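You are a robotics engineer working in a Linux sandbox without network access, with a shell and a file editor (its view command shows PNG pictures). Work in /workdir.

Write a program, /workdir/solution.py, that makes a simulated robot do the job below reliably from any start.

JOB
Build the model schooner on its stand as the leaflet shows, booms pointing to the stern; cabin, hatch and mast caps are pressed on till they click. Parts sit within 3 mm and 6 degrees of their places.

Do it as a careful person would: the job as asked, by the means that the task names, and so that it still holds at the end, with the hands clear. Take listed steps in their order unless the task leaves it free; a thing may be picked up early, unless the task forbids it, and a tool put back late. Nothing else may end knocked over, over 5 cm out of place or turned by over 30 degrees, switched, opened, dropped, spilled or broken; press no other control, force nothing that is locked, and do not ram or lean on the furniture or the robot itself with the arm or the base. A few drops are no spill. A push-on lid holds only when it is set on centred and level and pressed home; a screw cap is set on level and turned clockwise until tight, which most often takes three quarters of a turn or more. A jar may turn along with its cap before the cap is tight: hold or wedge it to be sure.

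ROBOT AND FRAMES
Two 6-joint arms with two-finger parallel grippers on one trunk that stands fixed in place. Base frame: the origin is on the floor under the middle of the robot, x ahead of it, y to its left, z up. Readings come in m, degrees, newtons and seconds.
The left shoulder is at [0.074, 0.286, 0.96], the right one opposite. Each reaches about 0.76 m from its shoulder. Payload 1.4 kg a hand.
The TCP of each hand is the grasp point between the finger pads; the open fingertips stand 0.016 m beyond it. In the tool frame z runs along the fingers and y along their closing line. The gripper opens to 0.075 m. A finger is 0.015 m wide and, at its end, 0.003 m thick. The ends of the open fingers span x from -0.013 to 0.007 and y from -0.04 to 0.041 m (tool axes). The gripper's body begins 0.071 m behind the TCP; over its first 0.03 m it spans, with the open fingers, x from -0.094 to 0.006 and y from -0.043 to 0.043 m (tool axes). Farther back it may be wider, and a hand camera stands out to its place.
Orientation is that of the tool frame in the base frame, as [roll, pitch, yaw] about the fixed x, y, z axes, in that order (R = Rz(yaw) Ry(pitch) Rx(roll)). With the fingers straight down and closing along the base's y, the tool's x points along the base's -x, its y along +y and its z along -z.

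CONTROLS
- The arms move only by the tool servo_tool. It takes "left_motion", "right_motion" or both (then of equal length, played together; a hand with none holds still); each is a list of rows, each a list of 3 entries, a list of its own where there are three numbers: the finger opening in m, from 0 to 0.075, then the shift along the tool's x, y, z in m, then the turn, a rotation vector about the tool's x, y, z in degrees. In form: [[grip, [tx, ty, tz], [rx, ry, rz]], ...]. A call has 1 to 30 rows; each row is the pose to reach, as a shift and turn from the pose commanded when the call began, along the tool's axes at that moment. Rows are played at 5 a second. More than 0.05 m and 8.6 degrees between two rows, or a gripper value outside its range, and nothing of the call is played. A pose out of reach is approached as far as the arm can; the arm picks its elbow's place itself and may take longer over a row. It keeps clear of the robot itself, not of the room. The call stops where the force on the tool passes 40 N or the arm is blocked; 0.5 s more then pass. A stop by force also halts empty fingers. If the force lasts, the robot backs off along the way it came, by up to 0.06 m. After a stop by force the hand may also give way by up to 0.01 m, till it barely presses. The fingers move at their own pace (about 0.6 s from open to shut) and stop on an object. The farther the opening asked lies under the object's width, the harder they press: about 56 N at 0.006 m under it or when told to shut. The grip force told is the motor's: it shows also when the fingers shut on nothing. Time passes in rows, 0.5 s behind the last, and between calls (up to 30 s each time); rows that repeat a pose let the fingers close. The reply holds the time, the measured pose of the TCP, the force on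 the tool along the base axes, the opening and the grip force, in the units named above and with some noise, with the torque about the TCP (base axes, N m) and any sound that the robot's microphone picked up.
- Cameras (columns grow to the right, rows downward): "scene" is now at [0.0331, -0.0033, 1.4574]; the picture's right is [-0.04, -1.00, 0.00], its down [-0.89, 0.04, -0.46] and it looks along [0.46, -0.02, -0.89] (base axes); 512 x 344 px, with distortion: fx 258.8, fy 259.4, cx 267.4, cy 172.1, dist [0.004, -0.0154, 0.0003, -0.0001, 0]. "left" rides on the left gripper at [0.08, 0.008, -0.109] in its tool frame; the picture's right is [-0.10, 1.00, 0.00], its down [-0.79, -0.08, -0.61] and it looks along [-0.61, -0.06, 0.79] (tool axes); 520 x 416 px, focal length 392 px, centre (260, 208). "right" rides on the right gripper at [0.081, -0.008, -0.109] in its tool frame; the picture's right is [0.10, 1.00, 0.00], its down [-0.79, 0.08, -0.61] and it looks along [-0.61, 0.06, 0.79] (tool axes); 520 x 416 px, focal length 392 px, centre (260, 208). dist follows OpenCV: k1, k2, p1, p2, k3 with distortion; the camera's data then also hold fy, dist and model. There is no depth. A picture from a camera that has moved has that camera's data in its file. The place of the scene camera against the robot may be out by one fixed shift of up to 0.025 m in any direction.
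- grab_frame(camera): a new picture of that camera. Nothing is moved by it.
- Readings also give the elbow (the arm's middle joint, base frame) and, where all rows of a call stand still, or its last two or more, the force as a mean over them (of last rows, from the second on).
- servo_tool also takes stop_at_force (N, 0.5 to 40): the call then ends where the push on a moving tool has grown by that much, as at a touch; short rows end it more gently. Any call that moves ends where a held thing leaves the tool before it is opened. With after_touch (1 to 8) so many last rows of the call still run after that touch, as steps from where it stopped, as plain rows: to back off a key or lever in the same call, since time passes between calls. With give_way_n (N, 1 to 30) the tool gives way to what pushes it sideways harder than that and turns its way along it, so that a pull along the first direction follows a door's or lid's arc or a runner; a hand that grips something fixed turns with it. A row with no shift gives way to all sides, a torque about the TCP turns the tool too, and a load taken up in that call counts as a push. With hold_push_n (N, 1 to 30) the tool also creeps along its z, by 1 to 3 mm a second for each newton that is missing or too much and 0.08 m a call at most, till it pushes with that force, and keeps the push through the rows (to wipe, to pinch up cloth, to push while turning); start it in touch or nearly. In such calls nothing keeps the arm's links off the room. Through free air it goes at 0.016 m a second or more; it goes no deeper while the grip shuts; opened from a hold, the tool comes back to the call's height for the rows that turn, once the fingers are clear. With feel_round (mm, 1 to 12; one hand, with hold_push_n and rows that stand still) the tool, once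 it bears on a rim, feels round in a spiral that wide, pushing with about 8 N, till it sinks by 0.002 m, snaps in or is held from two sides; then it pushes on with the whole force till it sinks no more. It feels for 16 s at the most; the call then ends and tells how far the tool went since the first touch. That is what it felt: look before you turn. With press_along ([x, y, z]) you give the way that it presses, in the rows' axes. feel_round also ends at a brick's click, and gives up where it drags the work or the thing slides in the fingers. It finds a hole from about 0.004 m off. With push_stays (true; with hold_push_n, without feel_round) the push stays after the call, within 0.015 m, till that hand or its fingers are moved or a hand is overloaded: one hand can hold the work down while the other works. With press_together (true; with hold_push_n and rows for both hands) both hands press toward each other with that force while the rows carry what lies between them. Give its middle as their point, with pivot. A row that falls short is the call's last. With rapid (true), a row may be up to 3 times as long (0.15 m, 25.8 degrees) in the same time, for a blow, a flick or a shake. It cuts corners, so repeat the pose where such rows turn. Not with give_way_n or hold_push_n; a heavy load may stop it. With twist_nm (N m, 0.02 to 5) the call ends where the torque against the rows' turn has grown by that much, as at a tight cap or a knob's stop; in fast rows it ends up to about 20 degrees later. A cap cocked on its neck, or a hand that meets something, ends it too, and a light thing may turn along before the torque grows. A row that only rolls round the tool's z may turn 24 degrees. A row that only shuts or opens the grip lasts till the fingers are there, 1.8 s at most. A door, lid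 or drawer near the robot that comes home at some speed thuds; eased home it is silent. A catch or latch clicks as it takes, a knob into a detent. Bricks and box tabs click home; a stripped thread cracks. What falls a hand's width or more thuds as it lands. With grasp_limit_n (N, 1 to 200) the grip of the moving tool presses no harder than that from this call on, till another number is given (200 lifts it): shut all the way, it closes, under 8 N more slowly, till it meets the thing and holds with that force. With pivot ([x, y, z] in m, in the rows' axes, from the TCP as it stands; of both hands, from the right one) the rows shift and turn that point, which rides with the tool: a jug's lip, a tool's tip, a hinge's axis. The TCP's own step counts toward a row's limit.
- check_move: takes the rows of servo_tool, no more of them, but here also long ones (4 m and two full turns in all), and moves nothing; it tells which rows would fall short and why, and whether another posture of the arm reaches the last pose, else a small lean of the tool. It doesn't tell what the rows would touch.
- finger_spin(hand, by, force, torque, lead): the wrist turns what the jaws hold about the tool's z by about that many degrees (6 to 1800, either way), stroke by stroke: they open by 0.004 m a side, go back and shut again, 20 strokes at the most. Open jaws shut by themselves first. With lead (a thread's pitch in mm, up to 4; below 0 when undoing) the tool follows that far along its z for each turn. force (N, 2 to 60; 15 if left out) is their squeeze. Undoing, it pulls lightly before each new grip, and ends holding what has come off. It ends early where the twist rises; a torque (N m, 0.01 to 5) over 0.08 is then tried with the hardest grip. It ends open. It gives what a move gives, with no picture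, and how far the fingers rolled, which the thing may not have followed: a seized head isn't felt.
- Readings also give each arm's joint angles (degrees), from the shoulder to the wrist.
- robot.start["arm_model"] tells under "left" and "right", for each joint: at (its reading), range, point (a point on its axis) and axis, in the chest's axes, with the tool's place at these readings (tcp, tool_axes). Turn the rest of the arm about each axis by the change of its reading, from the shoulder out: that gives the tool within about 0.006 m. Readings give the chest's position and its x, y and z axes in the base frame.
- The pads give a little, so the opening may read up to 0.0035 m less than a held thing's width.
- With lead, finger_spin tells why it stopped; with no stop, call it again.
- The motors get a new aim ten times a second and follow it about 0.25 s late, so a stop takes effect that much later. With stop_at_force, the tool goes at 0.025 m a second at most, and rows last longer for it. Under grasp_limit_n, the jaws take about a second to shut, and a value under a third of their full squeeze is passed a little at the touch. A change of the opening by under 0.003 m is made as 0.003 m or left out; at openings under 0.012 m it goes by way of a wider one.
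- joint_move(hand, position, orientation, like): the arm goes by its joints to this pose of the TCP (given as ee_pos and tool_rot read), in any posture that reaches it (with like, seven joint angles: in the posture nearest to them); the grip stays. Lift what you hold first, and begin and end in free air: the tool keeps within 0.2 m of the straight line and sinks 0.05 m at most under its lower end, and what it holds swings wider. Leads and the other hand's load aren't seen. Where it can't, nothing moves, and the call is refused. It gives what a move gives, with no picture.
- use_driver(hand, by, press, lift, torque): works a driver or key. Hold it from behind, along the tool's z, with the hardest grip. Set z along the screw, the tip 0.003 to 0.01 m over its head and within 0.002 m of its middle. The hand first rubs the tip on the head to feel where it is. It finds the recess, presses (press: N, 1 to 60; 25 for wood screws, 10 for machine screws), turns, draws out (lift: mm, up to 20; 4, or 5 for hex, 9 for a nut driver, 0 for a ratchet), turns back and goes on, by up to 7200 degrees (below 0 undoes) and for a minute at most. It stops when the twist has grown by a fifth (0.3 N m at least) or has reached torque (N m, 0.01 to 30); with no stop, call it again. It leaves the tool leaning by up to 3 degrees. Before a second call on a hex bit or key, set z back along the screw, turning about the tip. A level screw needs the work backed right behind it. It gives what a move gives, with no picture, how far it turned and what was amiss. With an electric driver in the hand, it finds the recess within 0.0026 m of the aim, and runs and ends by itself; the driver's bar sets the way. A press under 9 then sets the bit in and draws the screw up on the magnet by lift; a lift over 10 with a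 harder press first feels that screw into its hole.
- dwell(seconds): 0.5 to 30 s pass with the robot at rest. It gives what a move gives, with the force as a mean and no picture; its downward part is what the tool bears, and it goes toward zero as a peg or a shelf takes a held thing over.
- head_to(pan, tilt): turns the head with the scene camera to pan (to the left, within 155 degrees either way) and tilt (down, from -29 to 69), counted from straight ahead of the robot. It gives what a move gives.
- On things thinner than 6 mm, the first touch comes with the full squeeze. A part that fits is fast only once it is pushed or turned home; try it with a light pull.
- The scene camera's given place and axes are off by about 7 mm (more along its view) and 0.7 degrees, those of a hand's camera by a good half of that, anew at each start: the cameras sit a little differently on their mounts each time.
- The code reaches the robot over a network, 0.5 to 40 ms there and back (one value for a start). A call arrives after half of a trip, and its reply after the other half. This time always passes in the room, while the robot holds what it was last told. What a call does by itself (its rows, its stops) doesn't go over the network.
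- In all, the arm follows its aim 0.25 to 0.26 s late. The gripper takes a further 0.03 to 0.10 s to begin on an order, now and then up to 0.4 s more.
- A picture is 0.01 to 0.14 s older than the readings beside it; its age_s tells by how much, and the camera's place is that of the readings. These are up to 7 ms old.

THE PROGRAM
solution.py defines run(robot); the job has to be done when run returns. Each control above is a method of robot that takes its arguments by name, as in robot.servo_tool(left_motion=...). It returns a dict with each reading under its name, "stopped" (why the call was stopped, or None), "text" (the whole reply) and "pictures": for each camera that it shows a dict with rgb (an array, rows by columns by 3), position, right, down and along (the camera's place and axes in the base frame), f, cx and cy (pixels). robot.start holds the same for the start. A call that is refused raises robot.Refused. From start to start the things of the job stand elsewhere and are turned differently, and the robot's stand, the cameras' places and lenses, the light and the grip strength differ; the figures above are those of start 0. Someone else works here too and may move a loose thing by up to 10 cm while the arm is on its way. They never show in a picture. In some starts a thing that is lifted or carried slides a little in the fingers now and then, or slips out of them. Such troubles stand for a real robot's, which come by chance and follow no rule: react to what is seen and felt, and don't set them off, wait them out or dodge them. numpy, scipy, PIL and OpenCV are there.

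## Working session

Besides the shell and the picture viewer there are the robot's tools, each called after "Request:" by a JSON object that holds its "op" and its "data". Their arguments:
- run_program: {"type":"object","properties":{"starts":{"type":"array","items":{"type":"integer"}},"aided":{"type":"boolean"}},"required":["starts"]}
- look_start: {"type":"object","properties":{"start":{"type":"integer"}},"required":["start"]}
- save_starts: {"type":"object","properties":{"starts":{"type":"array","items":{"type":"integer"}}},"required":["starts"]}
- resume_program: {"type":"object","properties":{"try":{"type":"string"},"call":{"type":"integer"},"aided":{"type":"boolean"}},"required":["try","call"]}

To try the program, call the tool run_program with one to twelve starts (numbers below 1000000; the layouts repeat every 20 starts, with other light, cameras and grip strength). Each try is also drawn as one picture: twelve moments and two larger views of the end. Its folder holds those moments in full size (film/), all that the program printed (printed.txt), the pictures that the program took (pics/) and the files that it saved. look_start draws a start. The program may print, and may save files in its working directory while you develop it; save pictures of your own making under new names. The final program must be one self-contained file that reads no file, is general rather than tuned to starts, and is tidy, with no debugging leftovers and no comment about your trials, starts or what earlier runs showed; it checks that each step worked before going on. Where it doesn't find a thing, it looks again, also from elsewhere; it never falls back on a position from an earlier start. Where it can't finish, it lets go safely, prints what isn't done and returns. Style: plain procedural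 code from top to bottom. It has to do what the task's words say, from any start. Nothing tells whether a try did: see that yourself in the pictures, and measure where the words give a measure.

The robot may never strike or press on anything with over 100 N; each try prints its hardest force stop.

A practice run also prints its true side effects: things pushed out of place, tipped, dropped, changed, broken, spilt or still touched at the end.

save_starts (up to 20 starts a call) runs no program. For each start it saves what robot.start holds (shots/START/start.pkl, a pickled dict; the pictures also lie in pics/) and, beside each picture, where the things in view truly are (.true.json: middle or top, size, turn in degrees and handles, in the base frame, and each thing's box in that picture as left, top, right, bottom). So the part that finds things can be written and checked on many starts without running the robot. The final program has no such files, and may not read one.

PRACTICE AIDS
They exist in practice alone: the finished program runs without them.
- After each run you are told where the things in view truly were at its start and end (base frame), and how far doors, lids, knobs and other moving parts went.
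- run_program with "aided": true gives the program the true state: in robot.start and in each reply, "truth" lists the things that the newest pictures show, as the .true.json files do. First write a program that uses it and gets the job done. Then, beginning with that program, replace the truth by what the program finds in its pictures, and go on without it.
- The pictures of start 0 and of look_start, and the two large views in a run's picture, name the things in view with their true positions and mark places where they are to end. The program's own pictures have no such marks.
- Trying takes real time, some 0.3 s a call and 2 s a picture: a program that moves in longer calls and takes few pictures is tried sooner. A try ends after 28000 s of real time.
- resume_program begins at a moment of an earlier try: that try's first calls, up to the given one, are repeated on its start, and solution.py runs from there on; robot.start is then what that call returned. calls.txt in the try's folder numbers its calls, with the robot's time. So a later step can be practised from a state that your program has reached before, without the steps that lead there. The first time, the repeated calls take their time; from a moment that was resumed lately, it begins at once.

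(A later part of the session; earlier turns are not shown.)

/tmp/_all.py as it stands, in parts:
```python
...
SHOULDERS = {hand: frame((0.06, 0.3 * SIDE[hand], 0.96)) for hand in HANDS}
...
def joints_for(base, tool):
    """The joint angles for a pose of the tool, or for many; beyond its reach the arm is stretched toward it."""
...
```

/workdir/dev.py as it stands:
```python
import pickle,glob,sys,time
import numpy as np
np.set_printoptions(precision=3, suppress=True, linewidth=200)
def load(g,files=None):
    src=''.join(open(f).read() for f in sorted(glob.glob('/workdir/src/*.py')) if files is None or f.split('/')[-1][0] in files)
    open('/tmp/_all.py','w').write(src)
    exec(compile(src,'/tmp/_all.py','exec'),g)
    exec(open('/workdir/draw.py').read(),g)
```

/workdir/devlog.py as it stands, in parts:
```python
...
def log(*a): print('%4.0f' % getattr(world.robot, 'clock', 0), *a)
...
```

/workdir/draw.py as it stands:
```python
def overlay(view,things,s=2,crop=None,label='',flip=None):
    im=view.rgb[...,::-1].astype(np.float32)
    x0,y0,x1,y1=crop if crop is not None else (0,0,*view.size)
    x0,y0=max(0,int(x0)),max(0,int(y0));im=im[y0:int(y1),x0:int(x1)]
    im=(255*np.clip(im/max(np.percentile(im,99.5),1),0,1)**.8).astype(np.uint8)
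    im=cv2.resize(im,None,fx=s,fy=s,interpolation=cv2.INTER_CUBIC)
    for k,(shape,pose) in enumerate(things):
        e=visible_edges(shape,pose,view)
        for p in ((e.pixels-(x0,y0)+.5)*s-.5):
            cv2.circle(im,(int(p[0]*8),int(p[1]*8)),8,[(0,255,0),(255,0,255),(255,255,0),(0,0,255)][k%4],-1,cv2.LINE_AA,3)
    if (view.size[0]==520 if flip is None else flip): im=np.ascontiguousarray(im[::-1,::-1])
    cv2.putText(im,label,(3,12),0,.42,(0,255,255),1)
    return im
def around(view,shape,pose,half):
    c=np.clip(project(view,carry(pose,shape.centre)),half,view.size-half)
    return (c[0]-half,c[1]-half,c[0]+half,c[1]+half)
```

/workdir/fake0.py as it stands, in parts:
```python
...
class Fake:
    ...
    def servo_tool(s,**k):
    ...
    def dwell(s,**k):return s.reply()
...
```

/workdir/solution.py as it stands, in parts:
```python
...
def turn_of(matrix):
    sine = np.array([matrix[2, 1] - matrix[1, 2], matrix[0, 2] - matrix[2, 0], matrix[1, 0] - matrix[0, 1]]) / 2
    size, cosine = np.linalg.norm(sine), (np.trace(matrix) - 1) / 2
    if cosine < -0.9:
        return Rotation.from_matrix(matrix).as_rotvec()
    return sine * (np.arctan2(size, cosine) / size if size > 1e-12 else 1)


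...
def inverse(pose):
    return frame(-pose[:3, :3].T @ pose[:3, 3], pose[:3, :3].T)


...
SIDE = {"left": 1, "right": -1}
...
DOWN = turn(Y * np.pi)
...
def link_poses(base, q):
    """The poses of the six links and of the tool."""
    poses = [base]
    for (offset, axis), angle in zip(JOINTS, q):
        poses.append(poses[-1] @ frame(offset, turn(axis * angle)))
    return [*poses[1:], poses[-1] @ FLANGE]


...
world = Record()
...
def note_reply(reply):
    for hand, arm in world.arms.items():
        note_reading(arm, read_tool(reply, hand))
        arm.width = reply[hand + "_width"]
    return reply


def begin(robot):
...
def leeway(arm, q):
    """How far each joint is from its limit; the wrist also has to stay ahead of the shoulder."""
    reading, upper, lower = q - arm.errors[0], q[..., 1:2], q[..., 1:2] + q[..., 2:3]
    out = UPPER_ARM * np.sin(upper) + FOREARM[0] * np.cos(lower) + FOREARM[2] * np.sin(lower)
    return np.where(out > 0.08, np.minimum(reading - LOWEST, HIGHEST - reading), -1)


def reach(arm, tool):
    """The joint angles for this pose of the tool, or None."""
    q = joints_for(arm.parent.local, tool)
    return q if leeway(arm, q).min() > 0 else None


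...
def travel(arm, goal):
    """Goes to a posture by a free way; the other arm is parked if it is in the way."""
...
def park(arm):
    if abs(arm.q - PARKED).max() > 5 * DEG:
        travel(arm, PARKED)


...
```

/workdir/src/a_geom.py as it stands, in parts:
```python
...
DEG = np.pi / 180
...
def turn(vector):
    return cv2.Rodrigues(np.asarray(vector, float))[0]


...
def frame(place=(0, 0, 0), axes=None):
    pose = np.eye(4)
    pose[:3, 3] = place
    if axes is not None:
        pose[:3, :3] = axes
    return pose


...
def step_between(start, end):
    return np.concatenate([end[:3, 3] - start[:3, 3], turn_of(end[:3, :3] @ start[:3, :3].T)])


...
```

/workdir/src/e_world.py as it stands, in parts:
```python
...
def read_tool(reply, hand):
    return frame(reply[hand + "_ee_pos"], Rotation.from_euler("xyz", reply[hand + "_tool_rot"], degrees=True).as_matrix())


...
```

Request:
{"op": "run_program", "data": {"starts": [101,102,106,109], "aided": true}}

```text
start 101: the program ran to its end; ended at 108 s after 55 calls; force stops 0; side effects: none; picture: runs/011_start101/film.png
truly, at the start (base frame, m): model stand middle [0.546, -0.09, 0.794], turned 80.0 degrees; black keel middle [0.296, -0.14, 0.746], turned 74.0 degrees; red hull plank middle [0.409, -0.214, 0.746], turned -96.0 degrees; white hull plank middle [0.66, 0.26, 0.746], turned -107.0 degrees; yellow hull plank middle [0.536, 0.208, 0.746], turned -86.0 degrees; blue hull plank middle [0.406, 0.2, 0.746], turned -93.0 degrees; model deck middle [0.301, 0.192, 0.745], turned -90.0 degrees; model helm middle [0.332, -0.299, 0.747], turned 44.0 degrees; model cask middle [0.285, -0.314, 0.747], turned 133.0 degrees; model cask middle [0.614, -0.35, 0.753], turned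 40.0 degrees; model bowsprit middle [0.44, -0.599, 0.746], turned -114.0 degrees; jib sail middle [0.55, -0.496, 0.815], turned -92.0 degrees; model mast middle [0.555, -0.361, 0.817], turned -92.0 degrees; model mast middle [0.553, -0.416, 0.817], turned -92.0 degrees; large gaff sail middle [0.464, -0.384, 0.817], turned -116.0 degrees; small gaff sail middle [0.486, -0.491, 0.813], turned -92.0 degrees
truly, at the end (base frame, m): model stand middle [0.432, 0.016, 0.801], turned -95.0 degrees; black keel middle [0.45, -0.115, 0.756], turned 36.0 degrees; red hull plank middle [0.415, -0.215, 0.746], turned -92.0 degrees; white hull plank middle [0.66, 0.26, 0.746], turned -107.0 degrees; yellow hull plank middle [0.536, 0.208, 0.746], turned -86.0 degrees; blue hull plank middle [0.407, 0.209, 0.746], turned -94.0 degrees; model deck middle [0.301, 0.192, 0.745], turned -90.0 degrees; model helm middle [0.332, -0.299, 0.747], turned 44.0 degrees; model cask middle [0.285, -0.314, 0.747], turned 133.0 degrees; model cask middle [0.614, -0.35, 0.753], turned 40.0 degrees; model bowsprit middle [0.44, -0.599, 0.746], turned -114.0 degrees; model mast middle [0.555, -0.361, 0.817], turned -92.0 degrees; model mast middle [0.553, -0.416, 0.817], turned -92.0 degrees; large gaff sail middle [0.464, -0.384, 0.817], turned -116.0 degrees; small gaff sail middle [0.486, -0.491, 0.813], turned -92.0 degrees; model cabin middle [0.413, -0.103, 0.76], turned 85.0 degrees
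k cask err [ 1 -1  0]
  27   #6 lock red pl unseen n0 err [0 1 0]
  33   #7 lock tray 0.59/179 s13 n8 bad jib cask
  39   #8 lock stand 0.62/344 s3 n6 err [-1 -1  0]
  42 site [429.6   9.3] -97.53790183637884 ['blue plank']
  42 TROUBLE no way to move the blue plank
  42 stand right legs 1 value 3.5 width 0.0055 tilt 17
  53   #9 hover stand 0.63/186 s22 n3 err [-1 -1  0]
  55   #10 near stand 0.59/181 s15 n3 err [-1 -1  0]
  58   grip miss [-1.3 -1.3 -4.6 -2.3  8.4  0.8]
  60   grip miss [-0.4 -0.3  0.5 -2.5  2.6  1.2]
  61   width 5.5 of 5.5 moved [ 0.2  0.2 -0.2  3.5 -3.5 -1.8]
  62   #11 lifted stand 0.56/188 s4 n2 bad red pl err [-2 -2 -1]
  76   put [-1.4 -1.   5.5 -1.1  4.8  0.8]
  80   #13 put down stand BAD 0.45/194 s4 n3 err [2 2 2]
  80 keel right legs 2 value 7.9 width 0.0259 tilt 24
  80   hard way 0.014 5 3
  90   #14 hover keel 0.48/61 s16 n3 err [ 0 -2  0]
  92   #15 near keel 0.47/60 s3 n3 err [ 0 -2  0]
  95   grip miss [-0.6 -1.8 -1.1 -0.8  2.9 -3.3]
  97   grip miss [ 0.5  0.8 -0.8  6.5 -2.4 -0.5]
  99   grip miss [ 0.8  1.  -1.3  7.2 -0.4  5.3]
 101   width 23.8 of 25.9 moved [ 3.2  5.2  7.6 12.  -2.8 -2.3]
 102   #16 lifted keel 0.41/44 s3 n4 bad stand err [-1 -2  0]
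 102   hard way 0.005 187 4
 108 TROUBLE the right arm was stopped: stopped in row 22 (right hand): the held thing left the tool; the commanded pose is now the measured one
Traceback (most recent call last):
  File "solution.py", line 1778, in run
    try: _run(lg)
         ~~~~^^^^
  File "solution.py", line 1735, in run
    if attempt(transfer,t,seat_stations(seat)): world.fitted[seat]=t;break
       ~~~~~~~^^^^^^^^^^^^^^^^^^^^^^^^^^^^^^^^
  File "solution.py", line 1723, in attempt
    try: f(*a);return True
         ~^^^^
  File "solution.py", line 1642, in transfer
    (insert if plan.to.depth else put_down)(thing, plan)
    ~~~~~~~~~~~~~~~~~~~~~~~~~~~~~~~~~~~~~~~^^^^^^^^^^^^^
  File "solution.py", line 1550, in put_down
    travel(arm, joints_or_trouble(arm, tool_for(thing, place, spin, HOVER)))
    ~~~~~~^^^^^^^^^^^^^^^^^^^^^^^^^^^^^^^^^^^^^^^^^^^^^^^^^^^^^^^^^^^^^^^^^^
  File "solution.py", line 1033, in travel
    play(arm, path)
    ~~~~^^^^^^^^^^^
  File "solution.py", line 1000, in play
    raise Trouble("the %s arm was stopped: %s" % (arm.name, reply["stopped"]))
<run_path>.Trouble: the right arm was stopped: stopped in row 22 (right hand): the held thing left the tool; the commanded pose is now the measured one


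clock 108.4 pics 16 calls 56 real 161 cpu 15

start 102: the program ran to its end; ended at 335 s after 198 calls; force stops 0; side effects: ms lift1 is still touched; picture: runs/011_start102/film.png
truly, at the start (base frame, m): model stand middle [0.55, -0.032, 0.794], turned -76.0 degrees; black keel middle [0.318, -0.044, 0.746], turned -93.0 degrees; red hull plank middle [0.391, -0.06, 0.746], turned 78.0 degrees; white hull plank middle [0.743, 0.316, 0.746], turned -23.0 degrees; yellow hull plank middle [0.557, 0.314, 0.746], turned -94.0 degrees; blue hull plank middle [0.451, 0.319, 0.746], turned -93.0 degrees; model deck middle [0.335, 0.34, 0.745], turned -93.0 degrees; model helm middle [0.607, -0.261, 0.747], turned -97.0 degrees; model cask middle [0.454, 0.001, 0.753], turned -50.0 degrees; model cask middle [0.493, -0.475, 0.753], turned -162.0 degrees; model bowsprit middle [0.478, -0.212, 0.746], turned -50.0 degrees; jib sail middle [0.555, -0.416, 0.815], turned -94.0 degrees; model mast middle [0.564, -0.281, 0.817], turned -94.0 degrees; model mast middle [0.561, -0.336, 0.817], turned -94.0 degrees; large gaff sail middle [0.53, -0.324, 0.817], turned -95.0 degrees; small gaff sail middle [0.491, -0.408, 0.813], turned -94.0 degrees
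truly, at the end (base frame, m): model stand middle [0.481, 0.046, 0.794], turned -80.0 degrees; black keel middle [0.48, 0.05, 0.774], turned -80.0 degrees; red hull plank middle [0.482, 0.046, 0.867], turned -80.0 degrees; white hull plank middle [0.743, 0.316, 0.746], turned -23.0 degrees; yellow hull plank middle [0.557, 0.314, 0.746], turned -94.0 degrees; blue hull plank middle [0.451, 0.319, 0.746], turned -93.0 degrees; model cask middle [0.493, -0.475, 0.753], turned -162.0 degrees; model bowsprit middle [0.478, -0.212, 0.746], turned -50.0 degrees; small gaff sail middle [0.491, -0.408, 0.813], turned -94.0 degrees; cargo hatch middle [0.277, -0.459, 0.756], turned 174.0 degrees; leaflet middle [0.75, -0.026, 0.873], turned -91.0 degrees
1]
 280   seen [1.7 9.4]
 283   run in [0.5 2.4]
 285   run in [ 0.6 -0.1]
 287   run in [0.6 3.2]
 287   #49 right red pl 0.52/62 s1 stand 0.85/41 s2 n2 err [ 2 -1 -2]
 287   #50 left red pl 0.53/105 s1 stand 0.75/84 s1 n2 err [ 2 -1 -2]
 287   seen [0.7 2.8]
 289   run in [1.4 4.5]
 292   run in [1.3 2.2]
 294   run in [0.8 3.3]
 294   #51 right red pl 0.63/62 s0 stand 0.85/43 s0 n2 err [ 1  0 -1]
 294   #52 left red pl 0.53/104 s0 stand 0.74/84 s0 n2 err [ 1  0 -1]
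 294   seen [0.8 2.8]
 296   entered [ 2.2 -0.8]
 299   run in [0.7 2.8]
 301   run in [0.7 2.5]
 303   run in [1.2 9.8]
 303   #53 right red pl 0.63/62 s0 stand 0.91/31 s1 n2 err [ 1  0 -3]
 303   #54 left red pl 0.51/102 s2 stand 0.77/84 s0 n2 err [ 1  0 -1]
 303   seen [1.5 8.8]
 305   run in [ 1.1 -1.1]
 308   run in [0.5 3. ]
 310   run in [0.7 3. ]
 310   #55 right red pl 0.62/63 s0 stand 0.90/30 s0 n2 err [ 1  0 -1]
 310   #56 left red pl 0.54/103 s0 stand 0.77/84 s0 n2 err [ 1  0 -1]
 310   seen [0.8 3.2]
 312   run in [0.5 2.2]
 314   run in [0.8 3.6]
 316   run in [1.1 2.2]
 316   #57 right red pl 0.63/62 s0 stand 0.91/31 s0 n2 err [ 1  0 -1]
 316   #58 left red pl 0.59/99 s0 stand 0.77/84 s0 n2 err [ 1 -1 -1]
 316   seen [1.3 2.2]
 318   entered [ 1.8 -1. ]
 321   run in [0.8 5.1]
 323   run in [0.7 1.5]
 326   run in [0.5 4.2]
 326   #59 right red pl 0.59/63 s1 stand 0.87/33 s0 n2 err [ 0  0 -2]
 326   #60 left red pl 0.56/105 s1 stand 0.77/84 s0 n2 err [ 0 -1 -2]
 326   seen [0.9 3.9]
 328   run in [1.4 5.8]
 330   run in [1.7 0.4]
 332   run in [0.3 3.2]
 332   #61 right red pl 0.57/62 s0 stand 0.82/43 s3 n2 err [ 1  0 -2]
 332   #62 left red pl 0.56/102 s5 stand 0.77/84 s0 n2 err [ 1  0 -1]
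 332   seen [0.3 2.2]
 334   entered [ 0.4 -2.1]
 335 TROUBLE the red plank doesn't go in
Traceback (most recent call last):
  File "solution.py", line 1778, in run
    try: _run(lg)
         ~~~~^^^^
  File "solution.py", line 1735, in run
    if attempt(transfer,t,seat_stations(seat)): world.fitted[seat]=t;break
       ~~~~~~~^^^^^^^^^^^^^^^^^^^^^^^^^^^^^^^^
  File "solution.py", line 1723, in attempt
    try: f(*a);return True
         ~^^^^
  File "solution.py", line 1642, in transfer
    (insert if plan.to.depth else put_down)(thing, plan)
    ~~~~~~~~~~~~~~~~~~~~~~~~~~~~~~~~~~~~~~~^^^^^^^^^^^^^
  File "solution.py", line 1611, in insert
    raise Trouble("the %s doesn't go in" % thing.name)
<run_path>.Trouble: the red plank doesn't go in


clock 335.1 pics 62 calls 199 real 534 cpu 25

start 106: the program ran to its end; ended at 295 s after 153 calls; force stops 0; side effects: none; picture: runs/011_start106/film.png
truly, at the start (base frame, m): model stand middle [0.575, -0.094, 0.794], turned 49.0 degrees; black keel middle [0.355, -0.18, 0.746], turned 2.0 degrees; red hull plank middle [0.415, 0.054, 0.746], turned -112.0 degrees; white hull plank middle [0.673, 0.235, 0.746], turned 81.0 degrees; yellow hull plank middle [0.537, 0.334, 0.746], turned -87.0 degrees; blue hull plank middle [0.442, 0.361, 0.746], turned -98.0 degrees; model deck middle [0.348, 0.387, 0.745], turned -92.0 degrees; model helm middle [0.429, 0.033, 0.759], turned 120.0 degrees; model cask middle [0.585, -0.411, 0.753], turned 22.0 degrees; model cask middle [0.444, -0.097, 0.753], turned 55.0 degrees; model bowsprit middle [0.359, -0.463, 0.746], turned 132.0 degrees; jib sail middle [0.527, -0.392, 0.815], turned -96.0 degrees; model mast middle [0.541, -0.257, 0.817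], turned -96.0 degrees; model mast middle [0.535, -0.312, 0.817], turned -96.0 degrees; large gaff sail middle [0.474, -0.278, 0.817], turned -96.0 degrees; small gaff sail middle [0.463, -0.382, 0.813], turned -96.0 degrees
truly, at the end (base frame, m): model stand middle [0.581, -0.025, 0.794], turned 48.0 degrees; black keel middle [0.357, -0.183, 0.746], turned 4.0 degrees; red hull plank middle [0.608, -0.125, 0.746], turned 54.0 degrees; white hull plank middle [0.547, 0.232, 0.746], turned 79.0 degrees; yellow hull plank middle [0.517, 0.34, 0.746], turned -99.0 degrees; blue hull plank middle [0.442, 0.361, 0.746], turned -98.0 degrees; model deck middle [0.348, 0.387, 0.745], turned -92.0 degrees; model helm middle [0.39, 0.27, 0.747], turned 59.0 degrees; model cask middle [0.444, -0.097, 0.753], turned 55.0 degrees; model bowsprit middle [0.359, -0.463, 0.746], turned 132.0 degrees; jib sail middle [0.527, -0.392, 0.815], turned -96.0 degrees; model mast middle [0.541, -0.257, 0.817], turned -96.0 degrees; model mast middle [0.535, -0.312, 0.817], turned -96.0 degrees; large gaff sail middle [0.474, -0.278, 0.817], turned -96.0 degrees; small gaff sail middle [0.463, -0.382, 0.813], turned -96.0 degrees; model cabin middle [0.429, -0.193, 0.767], turned -132.0 degrees
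 miss [-0.3 -0.5  0.9  0.2  3.   1.4]
 175   width 36.4 of 41.4 moved [ 0.6  0.6 -0.5  1.2 -3.3 -1.4]
 176   #29 lifted red pl 0.67/60 s2 n5 bad helm err [ 2 -2  0]
 182   #30 over red pl BAD 0.61/60 s0 stand BAD 0.12/92 s1 n4 bad stand keel err [ 2 -1  1]
 188   #31 watch red pl 0.63/108 s2 stand BAD 0.28/102 s15 n9 bad stand keel err [ 1 -1 -1]
 190   run in [ 3.4 -0.9]
 192   run in [0.9 1.8]
 194   run in [0.8 5.3]
 194   #32 right red pl 0.60/60 s6 stand BAD 0.10/89 s2 n4 bad stand keel err [ 1 -1  0]
 194   #33 left red pl 0.64/122 s2 stand BAD 0.27/101 s18 n10 bad stand keel cabin err [ 0 -1  0]
 194   seen [1.  5.7]
 197   run in [1.2 3.3]
 199   run in [0.9 1.5]
 201   run in [0.5 4.2]
 201   #34 right red pl 0.57/60 s2 stand BAD 0.11/91 s3 n4 bad stand keel err [ 0 -1  0]
 201   #35 left red pl 0.61/122 s1 stand BAD 0.28/100 s19 n10 bad stand keel cabin err [ 0 -1  0]
 201   seen [1.  4.5]
 203   run in [0.5 2.2]
 205   run in [1.3 2.3]
 207   run in [0.5 2.5]
 207   #36 right red pl 0.52/60 s2 stand BAD 0.09/90 s3 n4 bad stand keel err [ 0 -2 -1]
 207   #37 left red pl 0.59/122 s3 stand BAD 0.30/100 s19 n10 bad stand keel cabin err [ 0 -1 -1]
 207   seen [0.5 2.2]
 209   entered [ 1.  -6.1]
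 212   down [ 0.9 37. ] 0.0368
 214   down [ 1.5 11.2] 0.011799999999999998
 215   down [ 1.6 -2.7] -0.002
 218   #38 after right red pl BAD 0.10/54 s175 stand BAD 0.09/158 s46 n5 bad stand white  err [ 32 -25 -37]
 218   #39 after left red pl BAD 0.13/65 s5 stand BAD 0.25/95 s22 n10 bad stand keel cabin err [ 32 -25 -37]
 218   result [ 1.5 -1.7 -1.9 -0.  -0.1 -0.1]
 223 TROUBLE no way to move the white plank
 230   #40 drag white  0.70/69 s0 n1 err [ 0 -1  0]
 235   touch [-0.7 -0.7  0.9 -0.9 -1.   0.3]
 238   dragged [  -7.     1.3   -0.8  -22.1 -128.1    4.1] [-0.  0. -0.] None [4.5, -0.4, 3.6]
 241   #41 dragged white  unseen n0 err [-25   0   0]
 241 TROUBLE no way to move the white plank
 252   #42 drag white  unseen n0 err [-25   0   0]
 258   touch [ 2.  -0.1  0.9 -0.2 -9.4  3.5]
 260   dragged [-14.6   1.7 -11.3 -10.5 -96.7  -1.1] [-0.  0. -0.] None [4.3, -0.7, 3.4]
 264   #43 dragged white  unseen n0 err [-94 -12   0]
 264 TROUBLE no way to move the white plank
 274   #44 drag white  unseen n0 err [-94 -12   0]
 279   touch [-2.3  2.2 -4.2  3.4 13.1  6.8]
 282   dragged [  -5.2    3.1  -12.2  -18.6 -128.5    0.6] [-0.  0. -0.] None [5.5, -1.1, 3.5]
 285   #45 dragged white  unseen n0 err [-99 -10   1]

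clock 295.2 pics 45 calls 154 real 401 cpu 28

start 109: the program ran to its end; ended at 207 s after 119 calls; force stops 0; side effects: ms lift0 is still touched; picture: runs/011_start109/film.png
truly, at the start (base frame, m): model stand middle [0.503, -0.097, 0.794], turned -59.0 degrees; black keel middle [0.291, -0.062, 0.746], turned -98.0 degrees; red hull plank middle [0.427, 0.1, 0.746], turned 10.0 degrees; white hull plank middle [0.596, 0.435, 0.746], turned 114.0 degrees; yellow hull plank middle [0.449, 0.304, 0.746], turned -84.0 degrees; blue hull plank middle [0.356, 0.334, 0.746], turned -88.0 degrees; model deck middle [0.256, 0.325, 0.745], turned -90.0 degrees; model cask middle [0.476, -0.449, 0.753], turned -164.0 degrees; model bowsprit middle [0.365, -0.115, 0.746], turned 103.0 degrees; jib sail middle [0.588, -0.383, 0.815], turned -84.0 degrees; model mast middle [0.574, -0.248, 0.817], turned -84.0 degrees; model mast middle [0.579, -0.302, 0.817], turned -84.0 degrees; large gaff sail middle [0.48, -0.298, 0.817], turned -86.0 degrees; small gaff sail middle [0.523, -0.386, 0.813], turned -84.0 degrees; model cabin middle [0.273, -0.237, 0.759], turned 170.0 degrees; cargo hatch middle [0.284, -0.43, 0.746], turned -177.0 degrees
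truly, at the end (base frame, m): model stand middle [0.454, -0.001, 0.794], turned -81.0 degrees; black keel middle [0.454, -0.001, 0.864], turned -82.0 degrees; red hull plank middle [0.426, 0.128, 0.746], turned 10.0 degrees; yellow hull plank middle [0.449, 0.304, 0.746], turned -84.0 degrees; blue hull plank middle [0.356, 0.334, 0.746], turned -88.0 degrees; model deck middle [0.256, 0.325, 0.745], turned -90.0 degrees; model cask middle [0.661, -0.217, 0.753], turned -59.0 degrees; model cask middle [0.476, -0.449, 0.753], turned -164.0 degrees; model bowsprit middle [0.365, -0.115, 0.746], turned 103.0 degrees; jib sail middle [0.588, -0.383, 0.815], turned -84.0 degrees; model mast middle [0.574, -0.248, 0.817], turned -84.0 degrees; model mast middle [0.579, -0.302, 0.817], turned -84.0 degrees; large gaff sail middle [0.48, -0.298, 0.817], turned -86.0 degrees; small gaff sail middle [0.523, -0.386, 0.813], turned -84.0 degrees; model cabin middle [0.273, -0.237, 0.759], turned 170.0 degrees; cargo hatch middle [0.284, -0.43, 0.746], turned -177.0 degrees
33   grip miss [0.2 0.3 0.3 2.6 3.6 1.7]
 135   width 24.6 of 25.9 moved [ 0.1 -0.3 -0.3 -2.6 -5.1 -3.9]
 136   #21 lifted keel 0.42/65 s1 n4 bad cabin err [0 0 0]
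 141   #22 over keel BAD 0.39/65 s0 stand 0.85/75 s3 n11 bad cabin hatch err [0 1 1]
 144   run in [0.7 4.9]
 146   run in [1.3 1.2]
 149   run in [0.4 2.9]
 149   #23 left keel BAD 0.29/67 s18 stand 0.87/76 s0 n9 bad cabin err [ 2 -7 -2]
 149   seen [0.3 3.7]
 151   entered [1.1 0.7]
 154   run in [0.6 2.4]
 156   run in [2.  1.4]
 158   run in [1. 5.]
 158   #24 left keel BAD 0.25/65 s13 stand 0.87/76 s1 n9 bad cabin err [ 2 -7 -2]
 158   seen [1.7 5.8]
 161   run in [1.3 4.4]
 163   run in [0.8 1.7]
 165   run in [0.6 2.2]
 165   #25 left keel BAD 0.31/67 s19 stand 0.88/75 s0 n9 bad cabin err [ 3 -7 -2]
 165   seen [1.4 2.5]
 167   run in [1.2 2.6]
 169   run in [0.7 3.6]
 172   run in [0.7 3.8]
 172   #26 left keel BAD 0.24/65 s25 stand 0.87/75 s1 n9 bad cabin err [ 2 -7 -2]
 172   seen [0.9 4. ]
 174   entered [0.7 1.3]
 177   run in [1.1 4.2]
 179   run in [0.4 1. ]
 181   run in [1.  2.7]
 181   #27 left keel BAD 0.21/64 s12 stand 0.84/77 s0 n9 bad cabin err [ 2 -7 -2]
 181   seen [1.5 3.5]
 184   run in [2.5 1. ]
 186   run in [2.3 6.1]
 188   run in [0.6 2. ]
 188   #28 left keel BAD 0.27/65 s11 stand 0.85/77 s1 n9 bad cabin err [ 2 -7 -3]
 188   seen [1.2 1.5]
 190   run in [1.4 2.5]
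 192   run in [1.5 4.2]
 194   run in [0.8 3.9]
 194   #29 left keel BAD 0.25/65 s23 stand 0.88/76 s1 n9 bad cabin err [ 2 -7 -2]
 194   seen [0.8 4.3]
 196   entered [ 0.3 -0.2]
 200   run in [1.3 1.9]
 202   run in [0.9 3.5]
 204   run in [0.7 1.3]
 204   #30 left keel BAD 0.25/65 s18 stand 0.87/77 s0 n9 bad cabin err [ 2 -8 -2]
 204   seen [0.5 1.4]
 206   entered [0.6 0.3]
 207 TROUBLE the keel doesn't go in
Traceback (most recent call last):
  File "solution.py", line 1778, in run
    try: _run(lg)
         ~~~~^^^^
  File "solution.py", line 1735, in run
    if attempt(transfer,t,seat_stations(seat)): world.fitted[seat]=t;break
       ~~~~~~~^^^^^^^^^^^^^^^^^^^^^^^^^^^^^^^^
  File "solution.py", line 1723, in attempt
    try: f(*a);return True
         ~^^^^
  File "solution.py", line 1642, in transfer
    (insert if plan.to.depth else put_down)(thing, plan)
    ~~~~~~~~~~~~~~~~~~~~~~~~~~~~~~~~~~~~~~~^^^^^^^^^^^^^
  File "solution.py", line 1611, in insert
    raise Trouble("the %s doesn't go in" % thing.name)
<run_path>.Trouble: the keel doesn't go in


clock 207.0 pics 30 calls 120 real 317 cpu 17
```

```bash
cd /workdir
sed -n 1,125p runs/011_start102/printed.txt | cut -c1-150
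```

```text
  14   #3 lock blue p 0.79/219 s1 n4 err [0 0 0]
  19   #4 lock stand 0.71/348 s15 n8 bad helm err [-1  0  0]
  22   #5 lock keel 0.63/133 s2 n11 err [0 1 0]
  30   #6 lock red pl 0.55/156 s2 n9 bad bowspr err [0 0 0]
  35   #7 lock tray 0.74/216 s3 n9 bad helm
  44   #8 lock stand 0.66/342 s1 n6 err [-1  0  0]
  47 site [481.9  31.8] -81.80146858958881 ['cask']
  47 cask right legs 1 value 6.0 width 0.0137 tilt 39
  61   #9 hover cask BAD 0.22/30 s2 n3 bad stand err [-1  0  0]
  64   #10 near cask 0.47/30 s7 n3 err [-1  0  0]
  66   grip miss [ 0.1 -1.  -0.2 -1.8 -5.  -0.9]
  67   width 12.2 of 13.7 moved [-0.1  1.   0.2  1.8  5.   0.9]
  68   #11 lifted cask 0.45/25 s1 n3 err [0 0 0]
  83   put [-1.9  0.8  0.3  5.4  1.4 -1.2]
  86   #13 put down cask 0.74/27 s1 n10 bad large  small  bowspr err [ 1  2 -1]
  86 stand left legs 1 value 3.1 width 0.0055 tilt 35
  93   #14 hover stand 0.64/165 s4 n7 err [-1 -1  0]
  95   #15 near stand 0.58/164 s0 n7 bad helm err [-1 -1  0]
  98   grip miss [ 1.5 -0.7  3.1 -3.1 -4.5 -2. ]
 100   grip miss [-3.2  2.1  0.5  3.9  5.1  0.1]
 102   grip miss [ 0.7 -0.8 -3.9 -3.4  0.4  0.1]
 104   width 5.3 of 5.5 moved [-1.1  6.  10.1  1.6 -8.  -0.3]
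 106   #16 lifted stand 0.55/145 s5 n4 err [-1  0  0]
 118   put [-0.6  6.   5.5 15.8  6.8  8.5]
 121   #18 put down stand 0.64/174 s10 n10 bad helm err [ 0  0 -1]
 121 keel left legs 1 value 3.7 width 0.0259 tilt 14
 121   hard way 0.014 2 3
 127   #19 hover keel 0.61/78 s10 n5 bad large  err [0 1 0]
 130   #20 near keel 0.60/71 s1 n4 err [0 1 0]
 132   grip miss [ 1.  -2.6  2.3 -6.9 -5.4 -4.2]
 134   grip miss [-0.1  0.6 -1.3  7.3 -2.6  1.6]
 136   grip miss [-0.2 -1.4 -0.3 -4.4 -1.7 -0.6]
 139   width 24.1 of 25.9 moved [-1.9  4.1  5.8 13.6  9.  -1.2]
 140   #21 lifted keel 0.48/66 s7 n4 err [0 2 1]
 144   #22 over keel BAD 0.42/66 s0 stand 0.79/79 s3 n9 err [-1  3  2]
 155   #23 watch keel BAD 0.49/101 s5 stand 0.62/84 s3 n2 err [0 2 2]
 157   run in [1.2 1.5]
 159   run in [2.4 4.4]
 161   run in [1.  0.5]
 161   #24 left keel BAD 0.46/67 s0 stand 0.79/78 s3 n8 err [-1  2  2]
 161   #25 right keel 0.51/103 s9 stand 0.71/84 s1 n2 err [-1  1 -1]
 161   seen [2.3 3.5]
 164   run in [0.9 5.2]
 166   run in [0.9 1.3]
 168   run in [0.5 3.7]
 168   #26 left keel BAD 0.38/67 s4 stand 0.82/71 s2 n9 err [-1  2 -1]
 168   #27 right keel 0.53/105 s0 stand 0.71/84 s0 n2 err [-1  2 -1]
 168   seen [1.4 4.2]
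 170   run in [1.3 2.2]
 172   run in [2.8 3.2]
 175   run in [1.8 3.6]
 175   #28 left keel BAD 0.38/67 s5 stand 0.76/63 s2 n9 err [-1  1 -1]
 175   #29 right keel 0.52/106 s0 stand 0.72/84 s0 n2 err [-1  1 -1]
 175   seen [3.1 3.8]
 177   entered [ 2.9 -1.1]
 180   run in [1.8 3.9]
 182   run in [0.3 2.2]
 182   #30 left keel BAD 0.29/66 s7 stand 0.81/67 s1 n8 err [-1  2 -1]
 182   #31 right keel 0.45/105 s4 stand 0.72/84 s0 n2 err [-1  2 -1]
 182   seen [1.3 2.2]
 184   run in [0.8 1.1]
 187   run in [1.5 2.7]
 189   run in [0.5 5.8]
 189   #32 left keel BAD 0.30/66 s4 stand 0.83/63 s0 n9 err [-1  1 -1]
 189   #33 right keel 0.45/103 s3 stand 0.70/84 s0 n2 err [-1  1 -1]
 189   seen [0.6 6.3]
 191   entered [ 0.2 -7.9]
 193   down [ 0.4 49.6] 0.04879999999999999
 195   down [ 0.5 24.3] 0.023799999999999988
 198   down [0.6 0.6] -0.0012000000000000136
 198   down [0.2 0.5] -0.002
 201   #34 after left keel BAD 0.54/44 s0 stand 0.70/159 s3 n5 err [ 0  0 -1]
 201   #35 after right keel unseen stand 0.69/84 s1 n1 err [ 0  0 -1]
 201   result [ 0.5 -0.7  0.6 -0.  -0.  -0. ]
 201   hard way 0.014 54 3
 208 red plank right legs 1 value 6.5 width 0.0427 tilt 17
 208   hard way 0.014 2 3
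 223   #36 hover red pl 0.57/88 s3 n2 err [ 0 -1  0]
 225   #37 near red pl 0.57/82 s6 n2 err [ 0 -1  0]
 228   grip miss [-0.6 -1.2 -0.9 -4.8  3.5  4.5]
 230   grip miss [-1.8 -1.  -0.5 -1.2  3.4 -0.8]
 232   grip miss [ 1.   0.6  1.4  2.5 -2.6 -0.5]
 234   width 41.5 of 42.7 moved [ -3.5  -2.7   7.9 -10.1  14.5  -2.6]
 236   #38 lifted red pl 0.57/62 s4 n2 err [ 0 -1  0]
 246   #39 over red pl 0.70/61 s0 stand 0.95/34 s12 n2 err [ 1 -1 -6]
 246   hard way 0.014 6 4
 255   #40 watch red pl 0.60/104 s10 stand 0.71/80 s10 n3 err [ 1 -1 -3]
 258   run in [3.2 2.1]
 260   run in [1.5 2.7]
 262   run in [0.2 5.4]
 262   #41 right red pl 0.56/62 s1 stand 0.94/31 s1 n2 err [ 0 -1 -3]
 262   #42 left red pl 0.57/105 s1 stand 0.71/80 s1 n2 err [ 0 -1 -3]
 262   seen [0.8 4.8]
 264   run in [0.6 1.3]
 266   run in [0.6 4.5]
 268   run in [ 0.7 -1.4]
 268   #43 right red pl 0.65/62 s1 stand 0.72/65 s29 n2 err [0 1 2]
 268   #44 left red pl BAD 0.11/94 s1 stand 0.76/72 s0 n2 err [0 1 2]
 268   seen [ 1.2 -5.3]
 271   run in [0.2 6.8]
 271   #45 right red pl 0.65/62 s0 stand 0.92/32 s1 n2 err [0 1 1]
 271   #46 left red pl BAD 0.14/102 s2 stand 0.74/84 s1 n2 err [0 1 1]
 271   seen [0.3 6.8]
 273   entered [ 0.9 -3.4]
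 276   run in [1.8 6.7]
 278   run in [ 1.6 -1.5]
 280   run in [1.3 8.4]
 280   #47 right red pl 0.64/62 s0 stand 0.91/32 s1 n2 err [1 1 0]
 280   #48 left red pl 0.54/99 s4 stand 0.76/84 s1 n2 err [ 1  0 -1]
 280   seen [1.7 9.4]
 283   run in [0.5 2.4]
 285   run in [ 0.6 -0.1]
 287   run in [0.6 3.2]
 287   #49 right red pl 0.52/62 s1 stand 0.85/41 s2 n2 err [ 2 -1 -2]
 287   #50 left red pl 0.53/105 s1 stand 0.75/84 s1 n2 err [ 2 -1 -2]
 287   seen [0.7 2.8]
 289   run in [1.4 4.5]
 292   run in [1.3 2.2]
 294   run in [0.8 3.3]
 294   #51 right red pl 0.63/62 s0 stand 0.85/43 s0 n2 err [ 1  0 -1]
 294   #52 left red pl 0.53/104 s0 stand 0.74/84 s0 n2 err [ 1  0 -1]
 294   seen [0.8 2.8]
 296   entered [ 2.2 -0.8]
 299   run in [0.7 2.8]
 301   run in [0.7 2.5]
```

View /workdir/runs/011_start102/film.png

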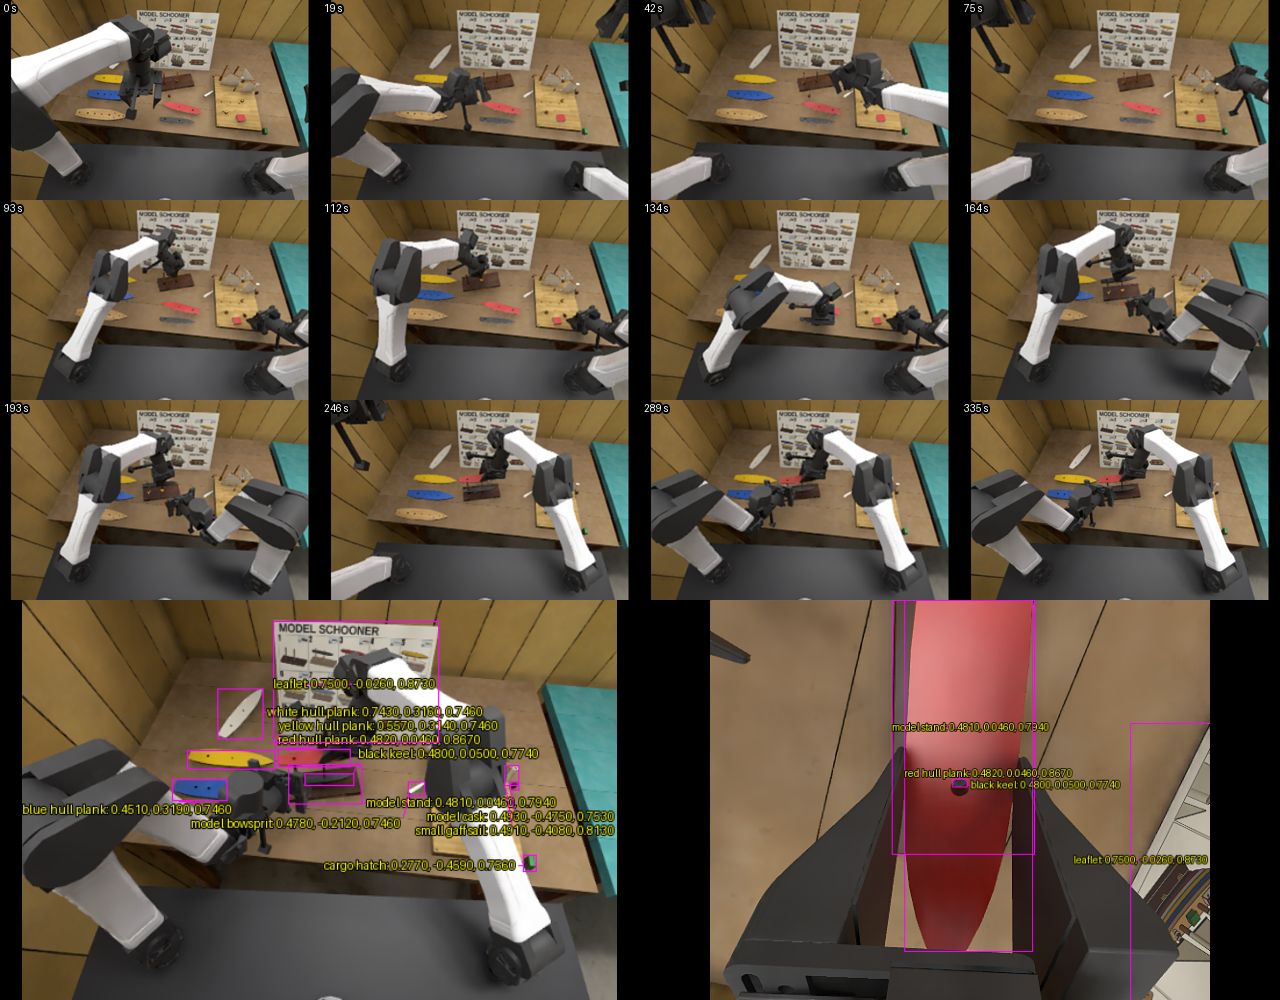

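```bash
cd /workdir; export OMP_NUM_THREADS=1 OPENBLAS_NUM_THREADS=1
cat > t24.py <<'E'
import dev;dev.load(globals());from dev import *
np.set_printoptions(precision=2,suppress=True,linewidth=220,floatmode='fixed',sign=' ')
L=pickle.load(open(sys.argv[1]+'/log.pkl','rb'));t0,t1=map(float,sys.argv[2:4])
for l in L[1:]:
    r=l['reply']
    if l['call']!='servo_tool' or not t0<=r['clock']<=t1: continue
    h='left' if 'left_motion' in l['kw'] else 'right';rows=l['kw'][h+'_motion']
    C=[l['command'][h]@frame(t,turn(np.radians(w))) for g,t,w in rows]
    q=np.array([joints_for(SHOULDERS[h],c) for c in C])/DEG;T=read_tool(r,h);m=joints_for(SHOULDERS[h],T)/DEG
    k=-5 if len(q)>=5 else 0
    print('%.1f %s n%d g%.0f'%(r['clock'],h[0],len(rows),rows[-1][0]*1000),'run',q[-1]-q[k],'lead',q[-1]-m,'read',m, 'mm',np.round(step_between(T,C[-1])[:3]*1000,1))
E
python t24.py runs/011_start102 93 107; echo; python t24.py runs/011_start102 255 300
```

```text
95.2 l n8 g30 run [-0.30  1.00 -0.78 -0.54  0.54 -0.54] lead [-0.34  0.76 -0.15 -0.29  0.25 -0.16] read [-28.62  60.04 -37.11  38.39 -27.58  43.08] mm [-1.50 -2.30 -6.30]
96.3 l n2 g30 run [ 0.00  0.00  0.00  0.00  0.00  0.00] lead [-0.15  1.23 -0.67  0.14  0.22 -0.21] read [-29.22  60.84 -37.25  37.61 -27.46  42.95] mm [-1.10 -0.60 -8.60]
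97.8 l n5 g30 run [-0.53  3.16 -3.01 -0.17  0.26 -0.71] lead [-0.13  1.22 -1.27  0.52  0.17 -0.08] read [-29.96  65.01 -40.54  36.97 -27.04  41.88] mm [-0.00 -1.00 -5.70]
99.0 l n3 g30 run [ 0.19 -0.75  0.40  0.30 -0.12  0.24] lead [ 0.26 -1.08  0.22 -0.02 -0.50  0.25] read [-29.63  64.07 -39.62  37.92 -27.07  42.41] mm [ 2.50  0.20  9.80]
100.2 l n3 g30 run [-0.15  0.47 -0.77 -0.27 -0.03 -0.18] lead [-0.13  0.28  0.36  0.30 -0.43 -0.02] read [-29.94  65.94 -42.76  37.62 -27.18  41.98] mm [-4.60 -0.30 -5.00]
101.3 l n3 g30 run [ 0.18 -1.21  1.48 -0.01 -0.06  0.19] lead [ 0.30 -1.57  0.42 -0.05 -0.41  0.42] read [-29.61  63.97 -39.90  37.93 -27.30  42.18] mm [  3.20   0.60  13.50]
102.5 l n3 g30 run [-0.16  0.52 -0.63 -0.27  0.07 -0.07] lead [-0.12  0.81  0.31 -0.59 -0.01 -0.08] read [-29.94  64.48 -41.08  37.96 -26.97  42.09] mm [-1.90 -0.40 -9.00]
103.4 l n2 g30 run [ 0.00  0.00  0.00  0.00  0.00  0.00] lead [ 0.31 -0.97 -0.52 -0.15 -0.42  0.21] read [-29.58  62.89 -38.75  37.19 -27.27  42.59] mm [ 5.90 -0.90 13.30]
104.5 l n2 g0 run [ 0.00  0.00  0.00  0.00  0.00  0.00] lead [ 0.25 -0.60 -0.69 -0.12 -0.63  0.18] read [-29.52  62.52 -38.58  37.16 -27.06  42.61] mm [ 4.90 -1.80 10.70]
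105.7 l n3 g0 run [ 0.00 -0.42 -0.92  1.33 -0.00  0.00] lead [ 0.25 -1.67 -0.53 -0.36 -0.35  0.20] read [-29.45  62.34 -39.47  40.16 -27.11  42.62] mm [ 7.60 -2.40 20.30]

255.3 l n7 g75 run [  0.00  -0.45  -0.18  -5.59 -12.86  10.70] lead [ 0.13 -0.10 -0.28 -0.49 -0.57  0.43] read [-33.10  11.50  70.59 -65.62   7.55  -9.41] mm [ 2.10 -1.90  4.00]
257.6 r n8 g0 run [-0.30 -0.45  2.25 -1.80 -0.54 -0.54] lead [-0.09 -1.27  0.76 -0.42 -0.12 -0.30] read [ 28.89  65.25 -57.49  80.00  18.26 111.42] mm [ 1.10 -0.60  7.80]
259.7 r n8 g0 run [-0.30 -0.45  2.25 -1.80 -0.54 -0.54] lead [-0.01 -1.36  0.68 -0.68 -0.39 -0.40] read [ 28.91  64.69 -56.36  80.17  18.67 111.48] mm [ 2.20  0.00  8.60]
261.8 r n8 g0 run [-0.30 -0.45  2.25 -1.80 -0.54 -0.54] lead [-0.12 -0.69  0.01 -0.34 -0.04 -0.46] read [ 29.10  64.01 -55.82  79.55  18.04 111.45] mm [ 2.30  0.00  6.30]
264.1 r n8 g0 run [-0.30 -0.42  2.20 -1.78 -0.54 -0.54] lead [-0.12 -1.16  0.57 -0.60 -0.05 -0.27] read [ 29.01  64.92 -56.68  79.94  18.50 111.10] mm [ 2.30 -0.10  7.90]
266.2 r n8 g0 run [-0.30 -0.42  2.20 -1.78 -0.54 -0.54] lead [-0.15 -1.99  2.50 -1.86 -0.10 -0.03] read [ 29.01  65.22 -58.01  80.90  18.47 111.03] mm [ 2.20 -0.60  6.40]
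268.4 r n8 g0 run [-0.30 -0.42  2.20 -1.78 -0.54 -0.54] lead [-0.07 -1.65  0.62 -0.40 -0.38 -0.35] read [ 28.90  64.07 -54.20  78.16  18.71 111.59] mm [ 2.10 -0.60 11.40]
270.6 r n8 g0 run [-0.30 -0.42  2.15 -1.75 -0.54 -0.54] lead [-0.04 -1.02  0.06 -0.20 -0.39 -0.18] read [ 28.91  63.33 -55.33  79.21  18.56 111.19] mm [ 2.20 -0.30  8.30]
272.9 r n8 g0 run [ 0.00 -0.08  1.49 -1.42 -0.00  0.00] lead [-0.04 -1.51  1.76 -1.45 -0.45 -0.04] read [ 28.95  63.20 -52.71  76.60  18.62 111.16] mm [ 2.00 -0.60  4.90]
274.0 r n3 g0 run [-0.00  0.27 -1.88  1.62  0.00 -0.00] lead [-0.08  0.47 -0.37  0.37 -0.04 -0.28] read [ 29.00  63.56 -56.47  79.90  18.26 111.26] mm [-0.40 -1.10 -2.70]
276.2 r n8 g0 run [-0.30 -0.42  2.15 -1.75 -0.54 -0.54] lead [-0.05 -1.17  1.21 -0.89 -0.19 -0.47] read [ 28.96  64.21 -57.01  80.08  18.29 111.62] mm [ 1.00 -0.40  4.80]
278.3 r n8 g0 run [-0.30 -0.42  2.15 -1.75 -0.54 -0.54] lead [-0.07 -1.55  0.95 -0.77 -0.30 -0.37] read [ 28.95  64.44 -55.61  79.26  18.59 111.26] mm [ 2.10 -0.30  9.20]
280.5 r n8 g0 run [-0.30 -0.42  2.15 -1.75 -0.54 -0.54] lead [-0.09 -1.06  0.95 -0.77 -0.41 -0.32] read [ 28.95  63.59 -55.90  79.37  18.61 111.27] mm [ 1.80 -1.00  4.70]
282.8 r n8 g0 run [-0.30 -0.43  2.22 -1.79 -0.54 -0.54] lead [-0.16 -1.33  1.55 -1.12  0.01 -0.11] read [ 28.93  64.76 -57.07  80.08  18.02 111.08] mm [ 1.60 -0.70  5.00]
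284.9 r n8 g0 run [-0.30 -0.43  2.22 -1.79 -0.54 -0.54] lead [-0.04 -0.92 -0.23  0.19 -0.37 -0.13] read [ 28.73  64.05 -54.66  78.40  18.80 111.31] mm [ 1.80 -0.50  8.70]
287.1 r n8 g0 run [-0.30 -0.43  2.22 -1.79 -0.54 -0.54] lead [-0.04 -1.25  0.49 -0.51 -0.43 -0.35] read [ 28.81  64.85 -57.19  80.39  18.49 111.53] mm [ 2.20 -0.30  8.50]
289.3 r n8 g0 run [-0.30 -0.44  2.23 -1.79 -0.54 -0.54] lead [-0.06 -0.87  0.19 -0.45  0.10 -0.27] read [ 28.89  64.08 -56.24  79.80  17.98 111.19] mm [ 2.00  0.80  7.30]
291.5 r n8 g0 run [-0.30 -0.44  2.23 -1.79 -0.54 -0.54] lead [-0.08 -1.65  1.48 -1.10 -0.14 -0.26] read [ 28.90  65.32 -57.87  80.49  18.74 111.24] mm [ 1.80 -0.30  8.00]
293.6 r n8 g0 run [-0.30 -0.44  2.23 -1.79 -0.54 -0.54] lead [-0.04 -1.76  1.47 -1.09 -0.49 -0.28] read [ 28.83  64.59 -56.52  79.82  18.83 111.28] mm [ 2.00 -0.60  8.40]
295.5 r n6 g0 run [ 0.00 -0.14  1.61 -1.47 -0.00  0.00] lead [ 0.05 -1.00  1.35 -0.82 -0.13 -0.07] read [ 28.76  63.23 -53.01  76.65  18.42 111.16] mm [-0.40 -0.00  2.60]
296.6 r n3 g0 run [-0.00  0.30 -1.95  1.65  0.00 -0.00] lead [-0.05  0.43 -0.77  0.37 -0.10 -0.32] read [ 28.78  63.69 -56.48  80.01  18.02 111.19] mm [ 0.70 -0.40 -0.40]
298.8 r n8 g0 run [-0.30 -0.43  2.22 -1.79 -0.54 -0.54] lead [ 0.03 -1.16  0.22 -0.29 -0.50 -0.34] read [ 28.77  63.89 -55.26  78.96  18.51 111.33] mm [ 1.80  0.00  8.70]
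```

```bash
cd /workdir; export OMP_NUM_THREADS=1 OPENBLAS_NUM_THREADS=1
cat > exp7.py <<'E'


def run(robot):
    import pickle
    begin(robot);L,R=world.arms.values();world.fitted={}
    rs=np.random.default_rng(int(abs(robot.start['left_ee_pos'][0])*1e6)+int(robot.start['pictures']['scene']['rgb'].sum()))
    for a in (L,R): park(a)
    Q={}
    for a in (L,R):
        while True:
            q=reach(a,frame((rs.uniform(.36,.5),SIDE[a.name]*rs.uniform(.17,.28),.95),turn(Z*rs.uniform(-1,1))@turn(-Y*rs.uniform(.2,.7))@DOWN))
            if q is not None and leeway(a,q).min()>9*DEG: break
        travel(a,q);Q[a]=a.reading.copy()
    def go(paths):
        kw={}
        for a in (L,R):
            aims=[link_poses(SHOULDERS[a.name],q)[6] for q in paths[a]]
            rows=[inverse(a.command)@m for m in aims];a.command=aims[-1]
            kw[a.name+'_motion']=[[.03,r[:3,3].tolist(),(turn_of(r[:3,:3])/DEG).tolist()] for r in rows]
        r=note_reply(robot.servo_tool(**kw));assert not r['stopped'],r['stopped']
    sg=np.array([1,1,1,-1,1,1])*DEG;out=[]
    S=dict(A=(1.8,[.7,1,1,.6,.3,.1,0,0]),B=(1.8,[1,1,0,0]),C=(2.5,[.7,1,1,.5,0,0]),D=(1.3,[1,1,0,0]),E=(2.8,[.6,1,1,0,0]),
           F=(1.6,[1,-.85,.7,-.6,.5,-.42,.35,-.28,.2,-.12,0,0]),G=(2.0,[1,1,.5,0,.3,.3]),H=(2.4,[.7,1,1,.75,.5,.25,0,0]),I=(1.8,[1,1,0,0,0,0,0,0]))
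    for name,(size,shares) in S.items():
        for k in range(14):
            t={a:Q[a]+(rs.uniform(-.6,.6,6)*DEG if k>=7 else 0) for a in (L,R)}
            go({a:[t[a]-sg*size*s for s in shares] for a in (L,R)})
            out+=[(name,k,a.name,t[a],a.reading.copy()) for a in (L,R)]
    for way in (1,-1):
        for k in range(30):
            t={a:Q[a]+sg*way*(k-10)*.1 for a in (L,R)};go({a:[t[a]] for a in (L,R)})
            out+=[('stair%d'%way,k,a.name,t[a],a.reading.copy()) for a in (L,R)]
    for k in range(40):
        p=rs.uniform(.3,1.6)*(1 if k%4<2 else -1);b={a:a.reading.copy() for a in (L,R)}
        go({a:[b[a]+sg*p*np.array([.5,1,.8,.7,.7,.7]),b[a]] for a in (L,R)})
        out+=[('pulse',p,a.name,b[a],a.reading.copy()) for a in (L,R)]
    for k in range(4):
        note_reply(robot.dwell(seconds=3));out+=[('dwell',k,a.name,Q[a],a.reading.copy()) for a in (L,R)]
    pickle.dump(out,open('fr.pkl','wb'))
def log(*a): pass
E
cat src/*.py exp7.py > solution.py; timeout 100 python fake0.py 1
```

```text
526.799999999986 236 0
```

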